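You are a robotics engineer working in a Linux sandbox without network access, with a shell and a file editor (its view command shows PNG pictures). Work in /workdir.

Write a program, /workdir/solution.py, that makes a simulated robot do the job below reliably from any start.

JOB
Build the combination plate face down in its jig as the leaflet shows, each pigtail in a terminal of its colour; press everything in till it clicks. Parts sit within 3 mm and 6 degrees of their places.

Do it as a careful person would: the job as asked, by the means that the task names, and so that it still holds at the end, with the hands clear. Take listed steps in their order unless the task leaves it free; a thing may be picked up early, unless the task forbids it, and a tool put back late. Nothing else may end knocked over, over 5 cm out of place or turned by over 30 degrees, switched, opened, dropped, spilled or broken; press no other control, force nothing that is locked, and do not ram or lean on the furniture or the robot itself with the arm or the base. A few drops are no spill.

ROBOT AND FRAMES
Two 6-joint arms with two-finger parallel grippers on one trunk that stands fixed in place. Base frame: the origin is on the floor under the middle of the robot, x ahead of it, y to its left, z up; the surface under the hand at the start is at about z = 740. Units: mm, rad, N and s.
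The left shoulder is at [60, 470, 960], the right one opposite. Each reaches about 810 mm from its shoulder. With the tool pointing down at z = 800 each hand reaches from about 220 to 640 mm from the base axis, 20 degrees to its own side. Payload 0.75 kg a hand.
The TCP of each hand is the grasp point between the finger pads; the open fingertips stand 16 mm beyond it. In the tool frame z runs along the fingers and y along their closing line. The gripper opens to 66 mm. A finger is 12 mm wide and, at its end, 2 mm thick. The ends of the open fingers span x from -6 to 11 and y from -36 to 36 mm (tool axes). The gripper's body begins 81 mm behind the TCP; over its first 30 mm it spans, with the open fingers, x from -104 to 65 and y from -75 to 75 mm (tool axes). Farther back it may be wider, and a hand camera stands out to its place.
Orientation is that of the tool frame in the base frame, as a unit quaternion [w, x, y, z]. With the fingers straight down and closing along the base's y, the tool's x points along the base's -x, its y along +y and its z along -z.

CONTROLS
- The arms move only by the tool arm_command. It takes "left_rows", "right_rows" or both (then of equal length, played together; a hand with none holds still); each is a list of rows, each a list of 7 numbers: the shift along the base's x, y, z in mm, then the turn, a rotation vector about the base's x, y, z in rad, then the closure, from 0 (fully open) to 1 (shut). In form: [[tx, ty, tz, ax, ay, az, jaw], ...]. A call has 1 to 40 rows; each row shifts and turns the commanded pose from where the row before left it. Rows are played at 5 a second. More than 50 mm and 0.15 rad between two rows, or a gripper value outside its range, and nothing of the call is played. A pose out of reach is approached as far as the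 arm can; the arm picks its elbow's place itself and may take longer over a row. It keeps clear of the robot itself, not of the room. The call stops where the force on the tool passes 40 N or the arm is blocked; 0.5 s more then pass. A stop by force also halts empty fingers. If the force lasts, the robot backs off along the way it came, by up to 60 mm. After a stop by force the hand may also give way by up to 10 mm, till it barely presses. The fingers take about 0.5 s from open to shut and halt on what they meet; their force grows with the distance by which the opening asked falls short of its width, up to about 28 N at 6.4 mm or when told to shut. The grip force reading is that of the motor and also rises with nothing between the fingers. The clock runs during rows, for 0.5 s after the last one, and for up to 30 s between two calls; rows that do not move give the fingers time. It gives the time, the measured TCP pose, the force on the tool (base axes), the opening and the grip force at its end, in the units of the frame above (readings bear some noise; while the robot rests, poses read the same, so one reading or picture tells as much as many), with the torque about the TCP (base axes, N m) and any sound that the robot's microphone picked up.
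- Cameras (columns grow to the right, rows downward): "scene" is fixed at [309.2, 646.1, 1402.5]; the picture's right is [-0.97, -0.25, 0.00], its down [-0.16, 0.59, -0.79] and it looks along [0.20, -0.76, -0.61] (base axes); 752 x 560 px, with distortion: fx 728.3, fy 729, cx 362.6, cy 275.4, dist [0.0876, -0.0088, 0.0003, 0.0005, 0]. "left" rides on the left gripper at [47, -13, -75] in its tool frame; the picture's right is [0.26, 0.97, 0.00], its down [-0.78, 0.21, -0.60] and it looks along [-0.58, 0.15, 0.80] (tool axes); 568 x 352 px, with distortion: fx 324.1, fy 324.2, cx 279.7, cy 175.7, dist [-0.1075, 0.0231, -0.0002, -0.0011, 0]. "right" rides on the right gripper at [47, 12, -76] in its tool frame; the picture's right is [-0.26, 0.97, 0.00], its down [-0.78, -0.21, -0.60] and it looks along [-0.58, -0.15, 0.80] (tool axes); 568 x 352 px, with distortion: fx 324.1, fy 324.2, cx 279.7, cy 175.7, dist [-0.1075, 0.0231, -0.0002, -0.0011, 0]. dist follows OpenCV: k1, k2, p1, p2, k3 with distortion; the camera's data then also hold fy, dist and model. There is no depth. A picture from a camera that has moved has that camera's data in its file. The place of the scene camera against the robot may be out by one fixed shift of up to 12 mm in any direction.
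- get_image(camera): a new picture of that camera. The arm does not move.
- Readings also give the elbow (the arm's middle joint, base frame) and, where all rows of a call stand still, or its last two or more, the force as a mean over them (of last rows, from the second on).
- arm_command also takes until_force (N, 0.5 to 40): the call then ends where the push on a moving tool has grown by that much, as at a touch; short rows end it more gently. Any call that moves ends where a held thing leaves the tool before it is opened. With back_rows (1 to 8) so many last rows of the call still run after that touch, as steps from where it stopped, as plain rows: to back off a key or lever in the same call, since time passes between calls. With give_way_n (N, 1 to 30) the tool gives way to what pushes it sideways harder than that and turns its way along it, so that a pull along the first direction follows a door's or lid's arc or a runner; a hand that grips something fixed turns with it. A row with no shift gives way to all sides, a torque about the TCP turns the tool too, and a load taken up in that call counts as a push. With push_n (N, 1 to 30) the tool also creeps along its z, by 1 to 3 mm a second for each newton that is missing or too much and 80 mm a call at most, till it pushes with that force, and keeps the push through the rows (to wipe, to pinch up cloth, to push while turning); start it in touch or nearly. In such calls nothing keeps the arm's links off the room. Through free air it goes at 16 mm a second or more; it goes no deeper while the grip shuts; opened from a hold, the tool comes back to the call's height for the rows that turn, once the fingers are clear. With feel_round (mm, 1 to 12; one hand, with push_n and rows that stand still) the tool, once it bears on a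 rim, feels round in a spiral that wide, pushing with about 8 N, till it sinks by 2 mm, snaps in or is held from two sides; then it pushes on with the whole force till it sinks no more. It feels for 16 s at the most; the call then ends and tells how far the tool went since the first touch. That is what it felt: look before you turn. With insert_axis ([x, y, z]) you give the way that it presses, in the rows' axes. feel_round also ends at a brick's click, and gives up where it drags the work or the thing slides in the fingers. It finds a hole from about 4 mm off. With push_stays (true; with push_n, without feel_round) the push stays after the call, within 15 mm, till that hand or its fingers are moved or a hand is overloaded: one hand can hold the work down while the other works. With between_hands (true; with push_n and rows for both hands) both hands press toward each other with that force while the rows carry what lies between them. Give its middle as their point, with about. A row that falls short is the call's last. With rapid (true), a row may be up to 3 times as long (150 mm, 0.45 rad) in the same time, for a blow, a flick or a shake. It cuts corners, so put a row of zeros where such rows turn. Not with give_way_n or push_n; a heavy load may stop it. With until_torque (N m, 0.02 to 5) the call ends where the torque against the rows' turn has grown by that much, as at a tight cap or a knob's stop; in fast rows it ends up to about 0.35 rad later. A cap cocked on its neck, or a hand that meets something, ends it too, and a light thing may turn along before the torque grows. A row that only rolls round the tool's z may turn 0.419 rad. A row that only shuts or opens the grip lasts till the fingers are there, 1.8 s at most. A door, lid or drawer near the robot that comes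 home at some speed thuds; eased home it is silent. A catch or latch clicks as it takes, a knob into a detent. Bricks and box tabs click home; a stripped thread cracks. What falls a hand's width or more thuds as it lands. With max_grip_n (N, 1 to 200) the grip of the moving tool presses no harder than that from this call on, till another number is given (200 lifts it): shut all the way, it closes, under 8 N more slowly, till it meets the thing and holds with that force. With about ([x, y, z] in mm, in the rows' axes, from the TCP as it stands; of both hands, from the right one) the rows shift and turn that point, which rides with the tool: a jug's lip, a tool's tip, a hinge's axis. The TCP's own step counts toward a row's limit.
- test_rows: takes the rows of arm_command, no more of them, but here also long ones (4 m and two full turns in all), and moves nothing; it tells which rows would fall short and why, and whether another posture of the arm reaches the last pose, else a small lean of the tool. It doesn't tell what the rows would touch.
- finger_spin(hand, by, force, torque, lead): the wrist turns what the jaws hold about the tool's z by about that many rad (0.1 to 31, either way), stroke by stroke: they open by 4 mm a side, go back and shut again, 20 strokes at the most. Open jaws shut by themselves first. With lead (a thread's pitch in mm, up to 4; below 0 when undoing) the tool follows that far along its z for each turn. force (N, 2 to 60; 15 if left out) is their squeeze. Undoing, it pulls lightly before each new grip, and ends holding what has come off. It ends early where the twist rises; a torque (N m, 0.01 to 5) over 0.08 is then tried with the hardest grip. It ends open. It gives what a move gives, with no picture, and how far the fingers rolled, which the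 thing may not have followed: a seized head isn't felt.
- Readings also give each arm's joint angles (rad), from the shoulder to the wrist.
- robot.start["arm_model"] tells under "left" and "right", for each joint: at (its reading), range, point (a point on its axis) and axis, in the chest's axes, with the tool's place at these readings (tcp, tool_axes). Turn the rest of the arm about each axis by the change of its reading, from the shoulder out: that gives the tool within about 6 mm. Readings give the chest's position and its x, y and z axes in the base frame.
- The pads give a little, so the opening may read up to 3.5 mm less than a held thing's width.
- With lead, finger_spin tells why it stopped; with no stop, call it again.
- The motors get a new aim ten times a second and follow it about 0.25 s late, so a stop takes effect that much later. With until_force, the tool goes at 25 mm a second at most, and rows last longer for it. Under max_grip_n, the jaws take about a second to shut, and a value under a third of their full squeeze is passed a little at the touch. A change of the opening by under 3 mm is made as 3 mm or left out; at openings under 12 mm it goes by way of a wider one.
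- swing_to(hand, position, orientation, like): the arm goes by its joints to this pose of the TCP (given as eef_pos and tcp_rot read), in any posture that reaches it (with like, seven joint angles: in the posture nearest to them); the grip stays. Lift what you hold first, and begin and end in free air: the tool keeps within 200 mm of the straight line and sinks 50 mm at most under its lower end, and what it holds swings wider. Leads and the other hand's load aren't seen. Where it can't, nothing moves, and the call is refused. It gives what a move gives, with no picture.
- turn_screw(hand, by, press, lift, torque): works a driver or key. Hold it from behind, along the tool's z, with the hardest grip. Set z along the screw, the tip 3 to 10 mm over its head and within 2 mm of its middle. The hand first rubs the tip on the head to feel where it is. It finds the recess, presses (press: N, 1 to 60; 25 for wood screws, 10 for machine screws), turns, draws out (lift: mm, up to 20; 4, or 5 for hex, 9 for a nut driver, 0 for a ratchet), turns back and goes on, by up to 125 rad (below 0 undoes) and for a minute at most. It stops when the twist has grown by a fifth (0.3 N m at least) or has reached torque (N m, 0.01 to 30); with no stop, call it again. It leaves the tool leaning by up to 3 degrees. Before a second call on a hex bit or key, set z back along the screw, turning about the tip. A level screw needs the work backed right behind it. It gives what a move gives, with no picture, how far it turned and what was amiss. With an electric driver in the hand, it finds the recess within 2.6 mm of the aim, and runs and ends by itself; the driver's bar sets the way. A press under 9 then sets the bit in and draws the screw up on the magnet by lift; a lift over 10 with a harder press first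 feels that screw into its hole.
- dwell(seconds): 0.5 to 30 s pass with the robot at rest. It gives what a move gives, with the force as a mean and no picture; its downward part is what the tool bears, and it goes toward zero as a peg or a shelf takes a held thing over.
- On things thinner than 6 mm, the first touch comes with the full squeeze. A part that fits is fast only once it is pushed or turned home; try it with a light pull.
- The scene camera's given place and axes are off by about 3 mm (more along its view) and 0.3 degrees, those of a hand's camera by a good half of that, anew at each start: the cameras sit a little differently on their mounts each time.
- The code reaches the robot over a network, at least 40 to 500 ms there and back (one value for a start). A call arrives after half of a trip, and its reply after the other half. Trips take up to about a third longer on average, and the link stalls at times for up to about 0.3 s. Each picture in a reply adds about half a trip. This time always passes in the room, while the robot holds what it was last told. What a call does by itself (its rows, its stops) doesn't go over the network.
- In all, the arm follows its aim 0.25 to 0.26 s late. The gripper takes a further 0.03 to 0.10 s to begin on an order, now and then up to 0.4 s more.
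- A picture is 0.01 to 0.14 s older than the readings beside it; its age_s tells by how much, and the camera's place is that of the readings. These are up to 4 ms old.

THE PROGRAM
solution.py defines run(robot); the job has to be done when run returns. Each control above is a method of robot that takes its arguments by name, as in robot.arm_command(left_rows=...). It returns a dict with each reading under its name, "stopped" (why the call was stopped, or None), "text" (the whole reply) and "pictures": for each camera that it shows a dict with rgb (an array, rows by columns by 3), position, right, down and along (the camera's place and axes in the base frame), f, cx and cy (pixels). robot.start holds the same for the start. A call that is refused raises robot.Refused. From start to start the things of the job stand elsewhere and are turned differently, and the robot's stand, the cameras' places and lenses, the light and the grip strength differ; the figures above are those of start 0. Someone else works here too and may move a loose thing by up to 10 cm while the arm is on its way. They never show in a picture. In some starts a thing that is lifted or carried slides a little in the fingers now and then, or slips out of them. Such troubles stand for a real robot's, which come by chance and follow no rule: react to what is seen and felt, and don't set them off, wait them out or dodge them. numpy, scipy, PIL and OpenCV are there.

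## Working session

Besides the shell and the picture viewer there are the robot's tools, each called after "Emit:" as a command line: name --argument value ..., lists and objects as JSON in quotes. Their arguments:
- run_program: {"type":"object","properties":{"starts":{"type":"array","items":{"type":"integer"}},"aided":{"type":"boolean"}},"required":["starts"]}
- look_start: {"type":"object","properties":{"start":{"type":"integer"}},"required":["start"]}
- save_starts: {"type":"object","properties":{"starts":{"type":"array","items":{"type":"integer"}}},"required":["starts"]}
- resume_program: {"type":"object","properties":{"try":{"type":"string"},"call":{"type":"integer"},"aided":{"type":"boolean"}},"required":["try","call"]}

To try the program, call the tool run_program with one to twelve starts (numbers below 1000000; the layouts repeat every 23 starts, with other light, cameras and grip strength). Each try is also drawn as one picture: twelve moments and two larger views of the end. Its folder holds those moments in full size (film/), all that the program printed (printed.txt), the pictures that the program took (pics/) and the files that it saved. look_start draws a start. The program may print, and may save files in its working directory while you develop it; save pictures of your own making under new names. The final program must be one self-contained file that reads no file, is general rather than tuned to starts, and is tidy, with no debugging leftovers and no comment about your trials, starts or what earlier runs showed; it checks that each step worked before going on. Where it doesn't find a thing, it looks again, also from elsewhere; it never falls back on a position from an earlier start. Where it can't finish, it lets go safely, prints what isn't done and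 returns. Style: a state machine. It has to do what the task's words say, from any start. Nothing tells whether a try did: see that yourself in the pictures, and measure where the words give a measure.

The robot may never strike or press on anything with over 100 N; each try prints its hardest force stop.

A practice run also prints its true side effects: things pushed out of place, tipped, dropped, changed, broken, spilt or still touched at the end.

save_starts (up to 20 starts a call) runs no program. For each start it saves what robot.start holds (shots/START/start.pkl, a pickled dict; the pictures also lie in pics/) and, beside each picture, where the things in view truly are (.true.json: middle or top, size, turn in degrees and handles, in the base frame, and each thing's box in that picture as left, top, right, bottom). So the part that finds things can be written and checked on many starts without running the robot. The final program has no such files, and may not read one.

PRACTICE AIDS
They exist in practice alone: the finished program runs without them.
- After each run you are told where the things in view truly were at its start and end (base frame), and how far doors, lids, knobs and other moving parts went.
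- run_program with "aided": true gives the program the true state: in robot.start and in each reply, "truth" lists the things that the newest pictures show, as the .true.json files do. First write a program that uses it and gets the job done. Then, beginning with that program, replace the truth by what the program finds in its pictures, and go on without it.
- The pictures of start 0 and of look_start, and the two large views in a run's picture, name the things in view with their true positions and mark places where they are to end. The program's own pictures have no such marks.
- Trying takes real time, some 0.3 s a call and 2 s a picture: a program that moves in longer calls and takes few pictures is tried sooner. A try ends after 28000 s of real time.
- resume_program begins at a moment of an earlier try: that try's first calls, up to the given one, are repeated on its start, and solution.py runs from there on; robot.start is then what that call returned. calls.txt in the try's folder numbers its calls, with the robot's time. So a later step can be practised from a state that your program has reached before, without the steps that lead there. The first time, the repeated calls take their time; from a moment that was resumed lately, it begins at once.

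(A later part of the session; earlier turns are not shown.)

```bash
    return [T for merit, T in sorted(found, key=lambda entry: -entry[0]) if merit > 0.9]


'''+s[b:]
open(p,'w').write(s)
sub('/workdir/src/32_colours.py',"def rectangles(",disc+"def rectangles(")
EOF
cat > src/60_bench.py <<'EOF'


# ---------------------------------------------------------------------------
# What is known of the table, and looking at it.
# ---------------------------------------------------------------------------

SURVEY_TARGETS = [np.array([x, y, TABLE_Z]) for y in (320, 160, 0, -180, -360) for x in (350, 600)]


class Trouble(Exception):
    """A step didn't work out."""


class Part:
    """A part of the job: T is where it was last seen, seat where it belongs once that is settled."""

    def __init__(self, name, kind, T):
        self.name, self.kind, self.T = name, kind, T
        self.seat = None
        self.clicked = False

    @property
    def centre(self):
        return apply(self.T, self.kind.centre)


class Bench:
    """The table with what stands on it, and both arms."""

    def __init__(self, robot):
        self.robot = robot
        self.arms = [Arm(robot, 'right'), Arm(robot, 'left')]
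        self.ground = unseen_ground()
        self.jig = self.block = None
        self.parts = []
        self.parked = set()

    def other(self, arm):
        return self.arms[arm is self.arms[0]]

    def of_kind(self, kind):
        return [part for part in self.parts if part.kind is kind]

    def things(self, without=None):
        things = [(JIG, self.jig), (BLOCK, self.block)]
        things += [(part.kind.shape, part.T) for part in self.parts if part is not without]
        return [(shape, T) for shape, T in things if T is not None]

    def around(self, part):
        return nearby(self.things(part), part.centre)

    def terrain(self, without=None):
        return Terrain(self.ground, self.things(without))

    def park(self, arm):
        if arm not in self.parked:
            self.travel(arm, pose(arm.chain.shoulder + [270, 40 * arm.chain.sign, 40], DOWN), alone=False)
            self.parked.add(arm)

    def travel(self, arm, goal, alone=True):
        """Bring a hand, with the part that it may hold, to a pose in free air."""
        if alone:
            self.park(self.other(arm))
        self.parked.discard(arm)
        part, held = arm.load or (None, None)
        way = route(arm, goal, self.terrain(part), arm.opening, part and apply(held, part.kind.points))
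        if not arm.follow(way[:-1]):
            raise Trouble(f'the {arm.side} arm was stopped on its way: {arm.reply["stopped"]}')
        arm.swing(way[-1])

    def view_of(self, target, distance, earlier=(), arms=None, slope=60 * DEG, novelty=0.0, worker=None):
        """Take a picture of a point, from another side than the earlier ones, and past a hand that works there."""
        terrain, choices = self.terrain(), []
        for arm, farther in itertools.product(arms or self.arms, (0, 50, 110, 190)):
            tools = viewpoints(arm, target, distance + farther)
            sight, q = tools[:, :3, :3] @ arm.mount[:3, 2], arm.joints(tools)
            cost = 0.5 * posture_cost(arm, tools) + 4 * (np.arcsin(-sight[:, 2]) - slope) ** 2 + farther / 35
            cost += 0.15 * np.abs(q - arm.q).sum(1) + 0.3 * (arm in self.parked)
            for view in earlier:
                cost += 4 * np.exp(8 * (sight @ unit(target - view.T[:3, 3]) - 1))
                cost += novelty * np.exp(-np.square((q - view.q) / 0.8).sum(1))
            choices += [(cost[k], arm, tools[k]) for k in np.nonzero(np.isfinite(cost))[0]]
        for _, arm, tool in sorted(choices, key=lambda choice: choice[0]):
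            if terrain.hand_gap(tool, FULL_OPENING, 2) > 20 and (not worker or sees_past(worker, arm, tool, target)):
                self.travel(arm, tool, alone=not worker)
                if arm.opening < FULL_OPENING - 3:
                    arm.open_to(FULL_OPENING)
                return arm.look()
        raise Trouble('there is no place to look from')

    def views_of(self, target, distance, count, **options):
        views = []
        for _ in range(count):
            views.append(self.view_of(target, distance, views, **options))
        return views

    def calibrate_on(self, guess):
        """Calibrate both arms on a jig that is thought to be there; return the calibration and its views, or None."""
        calibration, views = Calibration(self.arms, guess), []
        for arm in self.arms:
            own = []
            while calibration.count(arm) < 7 and len(own) - calibration.count(arm) < 4:
                own.append(self.view_of(calibration.jig[:3, 3], 190 if own else 240, own, [arm], novelty=8))
                calibration.add(own[-1], jig_in(own[-1], calibration.jig))
            if calibration.count(arm) < 5:
                return None
            views += own
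        return calibration, views

    def calibrate(self):
        views = [View(picture) for picture in self.robot.start['pictures'].values()]
        for _ in range(2):
            for guess in spot_jig(views)[:2]:
                result = self.calibrate_on(guess)
                if result:
                    return result
            views = [self.view_of(target, 380) for target in SURVEY_TARGETS]
        raise Trouble('the jig was not found')

    def survey(self):
        """Calibrate the arms, find the things of the job and map the rest."""
        self.ground, self.jig, self.block, self.parts = unseen_ground(), None, None, []
        calibration, views = self.calibrate()
        for target in SURVEY_TARGETS:
            views.append(self.view_of(target, 380))
            calibration.add(views[-1], jig_in(views[-1], calibration.jig))
        for view in views:
            view.T = view.arm.tool(view.q) @ view.arm.mount
            keep('survey', view, J=calibration.jig)
        note('jig', calibration.jig[:3, 3], [(calibration.count(arm), (arm.offsets / DEG).round(1)) for arm in self.arms])
        self.jig, self.block = calibration.jig, spot_block(views)
        for name, kind, count in (('frame', FRAME, 1), ('plate', PLATE, 1), ('module', MODULE, 3)):
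            poses = spot_parts(views, kind, self.things(), self.terrain())[:count]
            if len(poses) < count:
                raise Trouble(f'a {name} was not found')
            self.parts += [Part(name, kind, T) for T in poses]
            for view, T in itertools.product(views, poses):
                view.cover(kind.shape.bulk, T)
        self.parts += [Part('pigtail', WIRE, self.block @ pose(hole - HOLE_DEPTH * UP)) for hole in BLOCK_HOLES]
        for view, (shape, T) in itertools.product(views, self.things()):
            view.cover(shape.bulk, T)
        self.ground = ground_map(views)

    def locate(self, part):
        """Look closely at a part, and search for it if it isn't where it was; return the views."""
        for _ in range(3):
            views = self.views_of(part.centre, 170, 2)
            guesses = [shifted(T, dz * UP) for T in variations(part.T, [0], 5) for dz in (0, 7, 14)]
            if part.seat is None:
                place = pose([*part.centre[:2], apply(part.T, part.kind.points)[:, 2].min()])
                guesses += lying_poses(part.kind, place @ pose(rotation=rot_z(heading(part.T[:3, 0]))))
            fit = search_shape(views, part.kind.shape, guesses, spread(4, 5), 8, self.around(part))[0]
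            for view in views: keep('locate ' + part.name, view, P=fit.T)
            note('  locate', part.name, '%.2f n%d' % (fit.support, fit.count), apply(fit.T, part.kind.centre).round(1), 'moved', twist(fit.T, part.T))
            if fit.support > 0.45:
                part.T = fit.T
                return views
            self.search(part)
        raise Trouble(f'the {part.name} was not seen well')

    def search(self, part):
        """Find a part that has been moved or dropped: near its last place first, then anywhere."""
        near = [np.r_[np.clip(part.centre[:2] + step, (300, -450), (640, 400)), TABLE_Z]
                for step in itertools.product((-60, 60), (-70, 70))]
        others = [other for other in self.parts if other is not part and other.kind is not WIRE]
        views = []
        for targets, distance in ((near, 300), (SURVEY_TARGETS, 380)):
            views += [self.view_of(target, distance) for target in targets]
            for view, other in itertools.product(views, others):
                if other.seat is None:
                    view.cover(other.kind.shape.bulk, other.T)
            for T in spot_parts(views, part.kind, self.things(part), self.terrain(part)):
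                centre = apply(T, part.kind.centre)
                if all(np.linalg.norm(other.centre - centre) > 15 for other in others if other.kind is part.kind):
                    part.T, part.seat = T, None
                    return
        raise Trouble(f'the {part.name} was not found')

    def stops(self, part, rests):
        """Free places on the bare table where a part may be set down, as pairs of a pose and a cost."""
        taken = self.terrain(part).height[::CELL, ::CELL] > TABLE_Z
        room = ndimage.distance_transform_edt(~taken) * CELL - part.kind.radius
        cost = np.linalg.norm(GRID - (self.jig[:2, 3] - [150, 0]), axis=-1) / 200 + np.maximum(45 - room, 0) / 20
        cost[(room < 8) | (np.abs(GRID[..., 0] - 410) > 110) | ~WORK_AREA] = np.inf
        places = []
        for _ in range(3):
            i, j = np.unravel_index(np.argmin(cost), cost.shape)
            if np.isfinite(cost[i, j]):
                places += [(U @ rest, cost[i, j]) for rest in rests
                           for U in variations(pose([*GRID[i, j], TABLE_Z]), range(0, 360, 30))]
            cost[np.linalg.norm(GRID - GRID[i, j], axis=-1) < 110] = np.inf
        return places
EOF
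python3 - <<'EOF'
def sub(path,a,b):
    s=open(path).read();assert a in s,(path,a);open(path,'w').write(s.replace(a,b,1))
sub('/workdir/src/40_motion.py','''    def add(self, view, fit):
        covariance = 4 * np.linalg.inv(fit.information + spread(10, 5)) + self.FLOOR
        self.seen.append((view.arm, view.q, inverse(view.T) @ fit.T, np.linalg.inv(np.linalg.cholesky(covariance))))
''','''    def add(self, view, fit):
        if fit:
            note('   ', view.arm.side, view.q.round(1), '%.2f %d' % (fit.support, fit.count), twist(fit.T, self.jig), level=2)
            covariance = 4 * np.linalg.inv(fit.information + spread(10, 5)) + self.FLOOR
            whiten = np.linalg.inv(np.linalg.cholesky(covariance))
            self.seen.append((view.arm, view.q, inverse(view.T) @ fit.T, whiten))
            self.solve()
''')
sub('/workdir/src/40_motion.py',"note('      lower', miss[:3], self.wrench[2])","note('      lower', miss[:3], self.wrench[2], level=2)")
sub('/workdir/src/55_find.py','''    return max(fits, key=lambda fit: fit.support)
''','''    return max(fits, key=lambda fit: fit.support).T
''')
sub('/workdir/src/55_find.py',"round(tilt_of(fit.T) / DEG))","round(tilt_of(fit.T) / DEG), level=2)")
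open('/workdir/src/50_plan.py','a').write('''

HAND_SHAPE = Shape(hand_solids(40), spacing=50)


def sees_past(worker, arm, tool, target):
    """Whether an arm can go to this tool pose clear of the working arm, and see the target past its hand."""
    into, (elbow, wrist) = inverse(worker.tool()), worker.chain.links(worker.q)[2][2:4]
    if HAND_SHAPE.hides(apply(into @ tool, arm.mount[:3, 3]), apply(into, circle(target, 10, 6))).mean() > 0.3:
        return False
    points = np.vstack(hand_points(FULL_OPENING))[::4]
    for q in np.linspace(arm.joints(tool), arm.q, 5)[:-1]:
        world = apply(arm.tool(q), points)
        forearm = np.linalg.norm(world[:, None] - np.linspace(elbow, wrist, 8), axis=-1).min()
        if forearm < 90 or HAND_SHAPE.clearance(apply(into, world)).min() < 40:
            return False
    return True
''')
EOF
cat > src/70_hands.py <<'EOF'


# ---------------------------------------------------------------------------
# Handling the parts.
# ---------------------------------------------------------------------------

# How far above its seat each kind of part first meets the seat's rim.
LEAD = {PLATE: 10.0, FRAME: 8.0, MODULE: 16.0, WIRE: 13.0}


def grip_spread(tool, T):
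    """Information matrix of a held part's pose: the pads leave it free only in their own plane."""
    R = tool[:3, :3].T
    arm = np.cross(np.eye(3), tool[:3, 3] - T[:3, 3]).T
    A = np.block([[R, R @ arm], [np.zeros((3, 3)), R]]) / np.array([4, 0.6, 4, 1.5 * DEG, 9 * DEG, 1.5 * DEG])[:, None]
    return A.T @ A


def spun(T):
    """A pigtail's pose, turned all round its axis."""
    return [(T @ pose(rotation=rot_z(a * DEG)), 0.0) for a in range(0, 360, 10)]


class Hands(Bench):
    """The bench, with the skills of the hands on it."""

    def plan(self, part, goals, fitting):
        """The next carry toward one of the goals. A module that is hard to get at is first fetched nearer."""
        kind, terrain = part.kind, self.terrain(part)
        sources = spun(part.T) if kind is WIRE else [(part.T, 0.0)]
        move = plan_move(self.arms, kind.grips, sources, goals, self.stops(part, kind.rests[:3]), terrain, fitting)
        if not move and kind is MODULE:
            centred = pose(part.centre) @ pose(rotation=part.T[:3, :3])
            sources = [(nudged(centred, np.r_[0, 0, 0, 0, 0, a * DEG]) @ pose(-kind.centre), abs(a) / 10)
                       for a in range(-45, 46, 5)]
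            rest = max(kind.rests, key=lambda T: T[2, :3] @ part.T[2, :3])
            move = plan_move(self.arms, WIDE_GRIPS, sources, self.stops(part, [rest]), [], terrain, False)
            if move:
                move.final = False
        if not move:
            raise Trouble(f'no hand can take the {part.name} where it has to go')
        return move

    def take(self, part, move):
        """Close the fingers on a part, after a last look at it from over it."""
        arm, grip, kind = move.arm, move.grip, part.kind
        on_part = inverse(part.T) @ move.source @ grip.T
        goal = part.T @ on_part
        self.travel(arm, shifted(goal, max(LIFT, 12 - self.terrain().hand_gap(goal, FULL_OPENING, 1)) * UP))
        if arm.opening < FULL_OPENING - 3:
            arm.open_to(FULL_OPENING)
        view = arm.look()
        prior = spread(1.5, 1.5, 0.7, 0.1 if kind is WIRE else 2)
        fit = search_shape([view], kind.shape, [part.T], prior, 3, self.around(part))[0]
        keep('hover ' + part.name, view, P=fit.T)
        note('  hover %.2f n%d' % (fit.support, fit.count), twist(fit.T, part.T))
        if fit.count > 25 and fit.support < 0.3:
            raise Trouble(f'the {part.name} is no longer there')
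        if fit.count > 25 and fit.support > 0.5:
            part.T = fit.T
            goal = part.T @ on_part
        arm.open_to(grip.opening)
        top = np.clip(apply(part.T, kind.points)[:, 2].max() - apply(goal, TIP)[2], 3, 14)
        miss = arm.approach(shifted(goal, (top + 4) * UP), TIP, 0.8)
        left = arm.lower(goal, TIP)
        note('  take miss %.1f left %.1f' % (miss, left), twist(arm.tool(), goal))
        arm.relax() if left > 1.5 else None
        arm.open_to(0)
        note('    width', arm.opening, 'of', grip.width)
        if not grip.holds(arm.opening):
            arm.open_to(grip.opening)
            raise Trouble(f'the fingers missed the {part.name}')
        arm.load, arm.grip = (part, inverse(grip.T)), grip

    def check_hold(self, arm):
        part, held = arm.load
        part.T = arm.tool() @ held
        if not arm.grip.holds(arm.opening):
            raise Trouble(f'the {part.name} slipped out of the fingers')

    def fetch(self, part, goals, fitting=True):
        """Pick a part up so that it can go to one of the goals, by way of the table if need be; return that move."""
        for _ in range(5):
            move = self.plan(part, goals, fitting)
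            self.take(part, move)
            part.seat = None
            move.arm.rise(LIFT, 4)
            self.check_hold(move.arm)
            if move.final:
                return move
            self.set_down(move.arm, move.target)
            self.locate(part)
        raise Trouble(f'no good grip on the {part.name} was reached')

    def set_down(self, arm, place):
        part, held = arm.load
        goal = place @ inverse(held)
        self.travel(arm, shifted(goal, LIFT * UP))
        self.check_hold(arm)
        arm.approach(shifted(goal, 8 * UP), held[:3, 3], 3)
        left = arm.lower(goal, held[:3, 3])
        note('  set down left %.1f' % left)
        self.let_go(arm)

    def let_go(self, arm):
        part, held = arm.load
        part.T = arm.tool() @ held
        arm.relax()
        arm.open_to(arm.grip.opening)
        arm.load = None
        arm.rise(max(LIFT, apply(part.T, part.kind.points)[:, 2].max() - apply(arm.tool(), TIP)[2] + 12))

    def measure(self, arm, beside):
        """Find how the part lies in the hand, from the other hand's view and a new one of its own."""
        part, held = arm.load
        tool, views = arm.tool(), [beside, arm.look()]
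        beside.cover(finger(arm.opening) + HAND_BODY, tool)
        guesses = [tool @ pose(TIP, rot_y(a * DEG)) @ pose(-TIP) @ held for a in (0, -5, 5, -12, 12, -22, 22)]
        fit = search_shape(views, part.kind.shape, guesses, grip_spread(tool, guesses[0]), 7, self.around(part))[0]
        for view in views: keep('held ' + part.name, view, P=fit.T)
        note('  held %.2f n%d' % (fit.support, fit.count), twist(fit.T, guesses[0]), 'dist %d' % np.linalg.norm(beside.T[:3, 3] - part.centre))
        if fit.support < 0.35:
            raise Trouble(f'the {part.name} was not seen well in the hand')
        part.T, arm.load = fit.T, (part, inverse(tool) @ fit.T)
        return arm.load[1]

    def aim(self, arm, seat):
        """The tool pose that puts the held part in its seat."""
        part, held = arm.load
        if part.kind is WIRE:
            seat = seat @ pose(rotation=rot_z(heading((inverse(seat) @ arm.tool() @ held)[:3, 0])))
        goal = seat @ inverse(held)
        if not arm.reaches(goal, -4):
            raise Trouble(f'the {part.name} has turned too far in the hand')
        return goal

    def enter(self, arm, seat, short=0.0):
        """Bring the held part over its seat and lower it in, to so far short of home."""
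        part, held = arm.load
        lead, observer = LEAD[part.kind], self.other(arm)
        self.travel(arm, shifted(seat @ inverse(held), (lead + 20) * UP))
        self.check_hold(arm)
        below = apply(part.T, [0, 0, 5])
        held = self.measure(arm, self.view_of(below, 170, arms=[observer], slope=35 * DEG, worker=arm))
        arm.approach(shifted(self.aim(arm, seat), (lead + 4) * UP), held[:3, 3])
        self.check_hold(arm)
        held = self.measure(arm, observer.look())
        goal = self.aim(arm, seat)
        miss = arm.settle(shifted(goal, (lead + 4) * UP), held[:3, 3])
        note('  enter miss %.1f' % miss, twist(arm.tool() @ held, goal @ held))
        left = arm.lower(shifted(goal, short * UP), held[:3, 3]) + short
        note('  entered left %.1f' % left, twist(arm.tool() @ held, goal @ held), arm.wrench[2])
        part.seat = seat
        return left

    def click(self, arm, forces, point, over=None):
        """Press ever harder until a click is heard; return whether it was."""
        arm.heard = []
        for force in forces:
            free = arm.press(force, point, over)
            note('    press', force, apply(arm.tool(), point).round(1), arm.wrench[2], arm.heard, arm.reply['stopped'], level=2)
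            if arm.heard or not free:
                break
        arm.relax()
        note('  click', force, arm.heard)
        return any('snap' in sound or 'click' in sound for sound in arm.heard)
EOF
python3 - <<'EOF'
def sub(path,a,b):
    s=open(path).read();assert a in s,(path,a);open(path,'w').write(s.replace(a,b,1))
sub('/workdir/src/35_shapes.py','''    def __init__(self, T, width, opening, fits, cost):
        self.T, self.width, self.opening, self.fits, self.cost = T, width, opening, fits, cost
''','''    def __init__(self, T, width, opening, fits, cost, slack=3.5):
        self.T, self.width, self.opening, self.fits, self.cost, self.slack = T, width, opening, fits, cost, slack

    def holds(self, reading):
        return max(self.width - self.slack - 1, 0.6) < reading < self.width + self.slack
''')
open('/workdir/src/35_shapes.py','a').write('''WIDE_GRIPS = [Grip(grip.T, grip.width, FULL_OPENING, False, grip.cost, 16) for grip in MODULE.grips]
''')
sub('/workdir/src/40_motion.py',"        self.load = None\n","        self.load = self.grip = None\n")
sub('/workdir/src/70_hands.py',"        arm.relax() if left > 1.5 else None\n","        if left > 1.5:\n            arm.relax()\n")
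EOF
cat > exp.py <<'EOF'


import pickle,builtins,zlib,io,traceback,time as _time
_out=open('out.txt','w');_all=open('all.txt','w')
np.set_printoptions(precision=2,suppress=True,linewidth=200)
ROBOT=[None]
def note(*a,level=1):
    for f in (_all,_out)[:3-level]: builtins.print(*a,file=f,flush=True)
def print(*a): note('[%d]'%ROBOT[0].n,*a)
def twist(A,B): return '[%.1f %.1f %.1f | %.1f %.1f %.1f]'%tuple(difference(A,B)*[1,1,1,57.3,57.3,57.3])
_log=open('log.pkl','wb')
def keep(tag,v,**kw):
    pickle.dump(dict(tag=tag,n=ROBOT[0].n,side=v.arm.side,rgb=v.rgb.astype(np.uint8),free=np.packbits(v.free),focal=v.focal,centre=v.centre,dist=v.dist,T=v.T,q=v.q,tool=v.arm.tool(v.q),opening=v.arm.opening,**kw),_log);_log.flush()
class Counter:
    def __init__(s,robot,n=0): s.r=robot;s.n=n;s.start=robot.start;s.Refused=robot.Refused;ROBOT[0]=s
    def __getattr__(s,k):
        f=getattr(s.r,k)
        def g(**kw):
            s.n+=1;r=f(**kw)
            if r.get('stopped') or r.get('heard') or 'out of reach' in r['text']: note('      (%d %s: %s / %s)'%(s.n,k,r.get('stopped'),r.get('heard')))
            return r
        return g
_G=dict(PLATE=PLATE,FRAME=FRAME,MODULE=MODULE,WIRE=WIRE)
class _P(pickle.Pickler):
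    def persistent_id(s,o):
        if isinstance(o,Counter): return 'robot'
        if isinstance(o,Kind): return [k for k in _G if _G[k] is o][0]
        if isinstance(o,type) and globals().get(o.__name__) is o and o.__name__!='Rotation': return o.__name__
class _U(pickle.Unpickler):
    def persistent_load(s,k): return ROBOT[0] if k=='robot' else globals()[k]
def checkpoint(job,state):
    b=io.BytesIO();_P(b).dump((job,state));open('ck%d.pkl'%ROBOT[0].n,'wb').write(zlib.compress(b.getvalue(),1))
def restore(robot,path):
    Counter(robot,int(path.split('ck')[-1][:-4]));return _U(io.BytesIO(zlib.decompress(open(path,'rb').read()))).load()
RESUME=None
def run(robot):
    try:
        if RESUME: job,state=restore(robot,'/workdir/runs/'+RESUME+'.pkl');job.run(state)
        else: Job(Counter(robot)).run()
    except Exception: note(traceback.format_exc())
EOF
cat > src/80_job.py <<'EOF'


# ---------------------------------------------------------------------------
# The job, as a state machine. Each state does one step, checks it and names the next state.
# ---------------------------------------------------------------------------

HALF_TURN = pose(rotation=rot_z(math.pi))
PRESS = (6, 11, 16, 20, 24, 28, 32, 36)
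WIRE_PRESS = (4, 7, 10, 13, 15, 17, 19, 21)
TRIES = 6


def levelled(T, z):
    return pose([*T[:2, 3], z], rot_z(heading(T[:3, 0])))


def misfit(T, seat):
    """How far a part is from its seat: sideways, upward, and turned (degrees)."""
    twist = difference(T, seat)
    return np.linalg.norm(twist[:2]), twist[2], np.linalg.norm(twist[3:]) / DEG


def sits(part, seat, height, turn=3.0):
    aside, above, turned = misfit(part.T, seat)
    note('  sits', part.name, '%.1f %.1f %.1f' % (aside, above, turned))
    return aside < 2.2 and above < height and turned < turn


class Job(Hands):
    def __init__(self, robot):
        super().__init__(robot)
        self.frame_turns = [np.eye(4), HALF_TURN]

    def run(self, state='look_round'):
        failures = 0
        while state and failures < TRIES:
            checkpoint(self, state)
            print('Step:', state.replace('_', ' '))
            try:
                state, failures = getattr(self, state)(), 0
            except (Trouble, self.robot.Refused) as trouble:
                print('Trouble:', trouble)
                failures += 1
                self.recover()
        for arm in self.arms:
            self.park(arm)

    def recover(self):
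        for arm in self.arms:
            if arm.load:
                part, held = arm.load
                part.T = arm.tool() @ held
                arm.open_to(arm.grip.opening)
                arm.load = None
            if arm not in self.parked:
                arm.rise(LIFT)

    def named(self, name):
        return next(part for part in self.parts if part.name == name)

    def look_round(self):
        self.survey()
        return 'stand_modules'

    def stand_modules(self):
        for part in sorted(self.of_kind(MODULE), key=lambda part: part.centre[0]):
            if part.name == 'module':
                views = self.locate(part)
                while tilt_of(part.T) > 10 * DEG:
                    move = self.fetch(part, self.stops(part, MODULE.rests[:1]), False)
                    self.set_down(move.arm, move.target)
                    views = self.locate(part)
                for view in views: keep('upright', view, P=part.T)
                part.name = 'upright'
        return 'lay_plate'

    def lay_plate(self):
        plate, frame = self.named('plate'), self.named('frame')
        seats = [self.jig, self.jig @ HALF_TURN]
        self.locate(plate)
        if not any(sits(plate, seat, 1.5) for seat in seats):
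            move = self.fetch(plate, [(seat, 0.0) for seat in seats])
            self.enter(move.arm, move.target)
            self.let_go(move.arm)
            self.locate(plate)
            if not sits(plate, move.target, 1.5):
                raise Trouble('the plate does not lie flat in the jig')
        return 'lay_frame'

    def lay_frame(self):
        plate, frame = self.named('plate'), self.named('frame')
        seats = [levelled(plate.T, JIG_TOP + PLATE_FLOOR) @ turn for turn in self.frame_turns]
        self.locate(frame)
        if not any(sits(frame, seat, 2.5) for seat in seats):
            move = self.fetch(frame, [(seat, 0.0) for seat in seats])
            self.enter(move.arm, move.target, 1.0)
            self.let_go(move.arm)
            self.locate(frame)
            if not sits(frame, move.target, 2.5):
                raise Trouble('the frame does not lie flat in the plate')
        for view in self.views_of(self.block[:3, 3] + 25 * UP, 220, 3, slope=45 * DEG): keep('block', view, P=self.block)
        return None
EOF
cat > out.sh <<'EOF'
#!/bin/sh
# usage: out.sh START [fromline] [width] [file]
d=$(ls -d /workdir/runs/*_start$1 | tail -1); echo $d; cut -c1-${3:-150} $d/${4:-out}.txt | tail -n +${2:-1}
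EOF
chmod +x out.sh; python3 - <<'EOF'
s=open('/workdir/dev.py').read()
s=s.replace("exec(compile(src,'sol','exec'))","exec(compile(src,'sol','exec'))\ndef note(*a,level=1): print(*a)\ndef keep(*a,**k): pass\ndef twist(A,B): return '[%.1f %.1f %.1f | %.1f %.1f %.1f]'%tuple(difference(A,B)*[1,1,1,57.3,57.3,57.3])")
s=s.replace('''    if d.get('tool') is not None: v.cover''','''    if 'free' in d: v.free=np.unpackbits(d['free']).reshape(v.free.shape)
    elif d.get('tool') is not None: v.cover''')
s=s.replace('''    return [mkview(d) for d in pickle.load(open(path,'rb')) if 'rgb' in d and (not tags or any(d['tag'].startswith(t) for t in tags))]''','''    return [mkview(d) for d in records(path) if 'rgb' in d and (not tags or any(d['tag'].startswith(t) for t in tags))]
def records(path):
    f=open(path,'rb')
    while True:
        try: d=pickle.load(f)
        except EOFError: return
        yield from (d if isinstance(d,list) else [d])''')
open('/workdir/dev.py','w').write(s)
EOF
./build.sh exp.py && python3 -c "
import time;t=time.time();import dev;print(time.time()-t)"; python3 -m pyflakes solution.py 2>&1 | head
```

```text
1.624924898147583
python3.13: No module named pyflakes
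```

Emit:
run_program --starts '[0,9,12]'

```text
start 0: the program ran to its end; ended at 1069 s after 632 calls; force stops 0; side effects: none; picture: runs/034_start0/film.png
truly, at the start (base frame, mm): white face plate middle [313.0, -52.0, 744.0], turned 64.0 degrees; black module frame middle [558.0, 168.0, 761.0], turned -129.0 degrees; white socket module middle [311.0, -208.0, 751.0], turned 84.0 degrees; cream switch module middle [624.0, -107.0, 751.0], turned 88.0 degrees; grey bell push module middle [628.0, -34.0, 751.0], turned 68.0 degrees; blue pigtail middle [548.0, -168.0, 788.0], turned -90.0 degrees; green pigtail middle [549.0, -200.0, 788.0], turned -90.0 degrees; red pigtail middle [511.0, -167.0, 788.0], turned -90.0 degrees; black pigtail middle [548.0, -232.0, 788.0], turned -90.0 degrees; brown pigtail middle [511.0, -198.0, 788.0], turned -90.0 degrees; yellow pigtail middle [547.0, -264.0, 788.0], turned -90.0 degrees; white pigtail middle [512.0, -232.0, 788.0], turned -90.0 degrees; third blue terminal lever middle [443.0, -364.0, 776.0], turned to 60.0 degrees (shut 0.0, open 60.0); third orange terminal lever middle [460.0, -356.0, 776.0], turned to 60.0 degrees (shut 0.0, open 60.0); second blue terminal lever middle [452.0, -382.0, 776.0], turned to 60.0 degrees (shut 0.0, open 60.0); second orange terminal lever middle [469.0, -374.0, 776.0], turned to 60.0 degrees (shut 0.0, open 60.0)
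truly, at the end (base frame, mm): white face plate middle [491.0, -29.0, 762.0], turned -90.0 degrees; black module frame middle [491.0, -30.0, 769.0], turned 90.0 degrees; white socket module middle [314.0, 91.0, 757.0], turned -59.0 degrees; cream switch module middle [377.0, -170.0, 757.0], turned 122.0 degrees; grey bell push module middle [304.0, 184.0, 757.0], turned -60.0 degrees; blue pigtail middle [548.0, -168.0, 788.0], turned -90.0 degrees; green pigtail middle [549.0, -200.0, 788.0], turned -90.0 degrees; red pigtail middle [511.0, -167.0, 788.0], turned -90.0 degrees; black pigtail middle [548.0, -232.0, 788.0], turned -90.0 degrees; brown pigtail middle [511.0, -198.0, 788.0], turned -90.0 degrees; yellow pigtail middle [547.0, -264.0, 788.0], turned -90.0 degrees; white pigtail middle [512.0, -232.0, 788.0], turned -90.0 degrees; second blue terminal lever middle [452.0, -382.0, 776.0], turned to 60.0 degrees (shut 0.0, open 60.0); third blue terminal lever middle [443.0, -364.0, 776.0], turned to 60.0 degrees (shut 0.0, open 60.0); first blue terminal lever middle [460.0, -399.0, 776.0], turned to 60.0 degrees (shut 0.0, open 60.0); second orange terminal lever middle [469.0, -374.0, 776.0], turned to 60.0 degrees (shut 0.0, open 60.0)
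truly, parts that move: third blue terminal lever turns from 0 (shut) to 60 (open) degrees: 60 at the start, 60 to 60 on the way, 60 at the end; third orange terminal lever turns from 0 (shut) to 60 (open) degrees: 60 at the start, 60 to 60 on the way, 60 at the end; second blue terminal lever turns from 0 (shut) to 60 (open) degrees: 60 at the start, 60 to 60 on the way, 60 at the end; second orange terminal lever turns from 0 (shut) to 60 (open) degrees: 60 at the start, 60 to 60 on the way, 60 at the end; first blue terminal lever turns from 0 (shut) to 60 (open) degrees: 60 at the start, 60 to 60 on the way, 60 at the end

start 9: the program ran to its end; ended at 652 s after 355 calls; force stops 0; side effects: none; picture: runs/034_start9/film.png
truly, at the start (base frame, mm): white face plate middle [377.0, 196.0, 753.0], turned 158.0 degrees; black module frame middle [597.0, 317.0, 759.0], turned -46.0 degrees; white socket module middle [348.0, -57.0, 751.0], turned -10.0 degrees; cream switch module middle [324.0, 72.0, 751.0], turned -81.0 degrees; grey bell push module middle [397.0, 95.0, 751.0], turned -48.0 degrees; blue pigtail middle [548.0, -68.0, 788.0], turned -90.0 degrees; green pigtail middle [549.0, -100.0, 788.0], turned -90.0 degrees; red pigtail middle [511.0, -67.0, 788.0], turned -90.0 degrees; black pigtail middle [548.0, -132.0, 788.0], turned -90.0 degrees; brown pigtail middle [511.0, -98.0, 788.0], turned -90.0 degrees; yellow pigtail middle [547.0, -164.0, 788.0], turned -90.0 degrees; white pigtail middle [512.0, -132.0, 788.0], turned -90.0 degrees; third blue terminal lever middle [443.0, -264.0, 776.0], turned to 60.0 degrees (shut 0.0, open 60.0); third orange terminal lever middle [460.0, -256.0, 776.0], turned to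 60.0 degrees (shut 0.0, open 60.0); second blue terminal lever middle [452.0, -282.0, 776.0], turned to 60.0 degrees (shut 0.0, open 60.0); second orange terminal lever middle [469.0, -274.0, 776.0], turned to 60.0 degrees (shut 0.0, open 60.0)
truly, at the end (base frame, mm): white face plate middle [490.0, 70.0, 762.0], turned 90.0 degrees; black module frame middle [490.0, 70.0, 769.0], turned -90.0 degrees; white socket module middle [356.0, -23.0, 757.0], turned -61.0 degrees; cream switch module middle [310.0, 48.0, 757.0], turned -59.0 degrees; grey bell push module middle [303.0, -105.0, 757.0], turned 60.0 degrees; blue pigtail middle [548.0, -68.0, 788.0], turned -90.0 degrees; green pigtail middle [549.0, -100.0, 788.0], turned -90.0 degrees; red pigtail middle [511.0, -67.0, 788.0], turned -90.0 degrees; black pigtail middle [548.0, -132.0, 788.0], turned -90.0 degrees; brown pigtail middle [511.0, -98.0, 788.0], turned -90.0 degrees; yellow pigtail middle [547.0, -164.0, 788.0], turned -90.0 degrees; white pigtail middle [512.0, -132.0, 788.0], turned -90.0 degrees; lever-terminal switch middle [460.0, -278.0, 754.0], turned -65.0 degrees; blue bridge lead middle [408.0, -640.0, 765.0], turned -90.0 degrees; triple switch leaflet middle [749.0, -470.0, 873.0], turned -90.0 degrees
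truly, parts that move: third blue terminal lever turns from 0 (shut) to 60 (open) degrees: 60 at the start, 60 to 60 on the way, 60 at the end; third orange terminal lever turns from 0 (shut) to 60 (open) degrees: 60 at the start, 60 to 60 on the way, 60 at the end; second blue terminal lever turns from 0 (shut) to 60 (open) degrees: 60 at the start, 60 to 60 on the way, 60 at the end; second orange terminal lever turns from 0 (shut) to 60 (open) degrees: 60 at the start, 60 to 60 on the way, 60 at the end; first orange terminal lever turns from 0 (shut) to 60 (open) degrees: 60 at the start, 60 to 60 on the way, 60 at the end; first blue terminal lever turns from 0 (shut) to 60 (open) degrees: 60 at the start, 60 to 60 on the way, 60 at the end

start 12: the program ran to its end; ended at 710 s after 340 calls; force stops 0; side effects: none; picture: runs/034_start12/film.png
truly, at the start (base frame, mm): white face plate middle [440.0, 130.0, 753.0], turned 148.0 degrees; black module frame middle [588.0, 222.0, 758.0], turned 92.0 degrees; white socket module middle [621.0, -343.0, 751.0], turned -126.0 degrees; cream switch module middle [684.0, -186.0, 751.0], turned -76.0 degrees; grey bell push module middle [311.0, -253.0, 751.0], turned -59.0 degrees; blue pigtail middle [598.0, -168.0, 788.0], turned -90.0 degrees; green pigtail middle [599.0, -200.0, 788.0], turned -90.0 degrees; red pigtail middle [561.0, -167.0, 788.0], turned -90.0 degrees; black pigtail middle [598.0, -232.0, 788.0], turned -90.0 degrees; brown pigtail middle [561.0, -199.0, 788.0], turned -90.0 degrees; yellow pigtail middle [597.0, -264.0, 788.0], turned -90.0 degrees; white pigtail middle [562.0, -232.0, 788.0], turned -90.0 degrees; third blue terminal lever middle [493.0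, -364.0, 776.0], turned to 60.0 degrees (shut 0.0, open 60.0); third orange terminal lever middle [510.0, -356.0, 776.0], turned to 60.0 degrees (shut 0.0, open 60.0); second blue terminal lever middle [501.0, -382.0, 776.0], turned to 60.0 degrees (shut 0.0, open 60.0); second orange terminal lever middle [519.0, -374.0, 776.0], turned to 60.0 degrees (shut 0.0, open 60.0)
truly, at the end (base frame, mm): white face plate middle [540.0, -30.0, 762.0], turned -90.0 degrees; black module frame middle [588.0, 222.0, 758.0], turned 92.0 degrees; white socket module middle [406.0, -127.0, 757.0], turned 120.0 degrees; cream switch module middle [306.0, 13.0, 757.0], turned 29.0 degrees; grey bell push module middle [388.0, -27.0, 757.0], turned 150.0 degrees; blue pigtail middle [598.0, -168.0, 788.0], turned -90.0 degrees; green pigtail middle [599.0, -200.0, 788.0], turned -90.0 degrees; red pigtail middle [561.0, -167.0, 788.0], turned -90.0 degrees; black pigtail middle [598.0, -232.0, 788.0], turned -90.0 degrees; brown pigtail middle [561.0, -199.0, 788.0], turned -90.0 degrees; yellow pigtail middle [597.0, -264.0, 788.0], turned -90.0 degrees; white pigtail middle [562.0, -232.0, 788.0], turned -90.0 degrees; third blue terminal lever middle [493.0, -364.0, 776.0], turned to 60.0 degrees (shut 0.0, open 60.0); second blue terminal lever middle [501.0, -382.0, 776.0], turned to 60.0 degrees (shut 0.0, open 60.0); first blue terminal lever middle [510.0, -400.0, 776.0], turned to 60.0 degrees (shut 0.0, open 60.0); third orange terminal lever middle [510.0, -356.0, 776.0], turned to 60.0 degrees (shut 0.0, open 60.0)
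truly, parts that move: third blue terminal lever turns from 0 (shut) to 60 (open) degrees: 60 at the start, 60 to 60 on the way, 60 at the end; third orange terminal lever turns from 0 (shut) to 60 (open) degrees: 60 at the start, 60 to 60 on the way, 60 at the end; second blue terminal lever turns from 0 (shut) to 60 (open) degrees: 60 at the start, 60 to 60 on the way, 60 at the end; second orange terminal lever turns from 0 (shut) to 60 (open) degrees: 60 at the start, 60 to 60 on the way, 60 at the end; first blue terminal lever turns from 0 (shut) to 60 (open) degrees: 60 at the start, 60 to 60 on the way, 60 at the end; first orange terminal lever turns from 0 (shut) to 60 (open) degrees: 60 at the start, 60 to 60 on the way, 60 at the end
```

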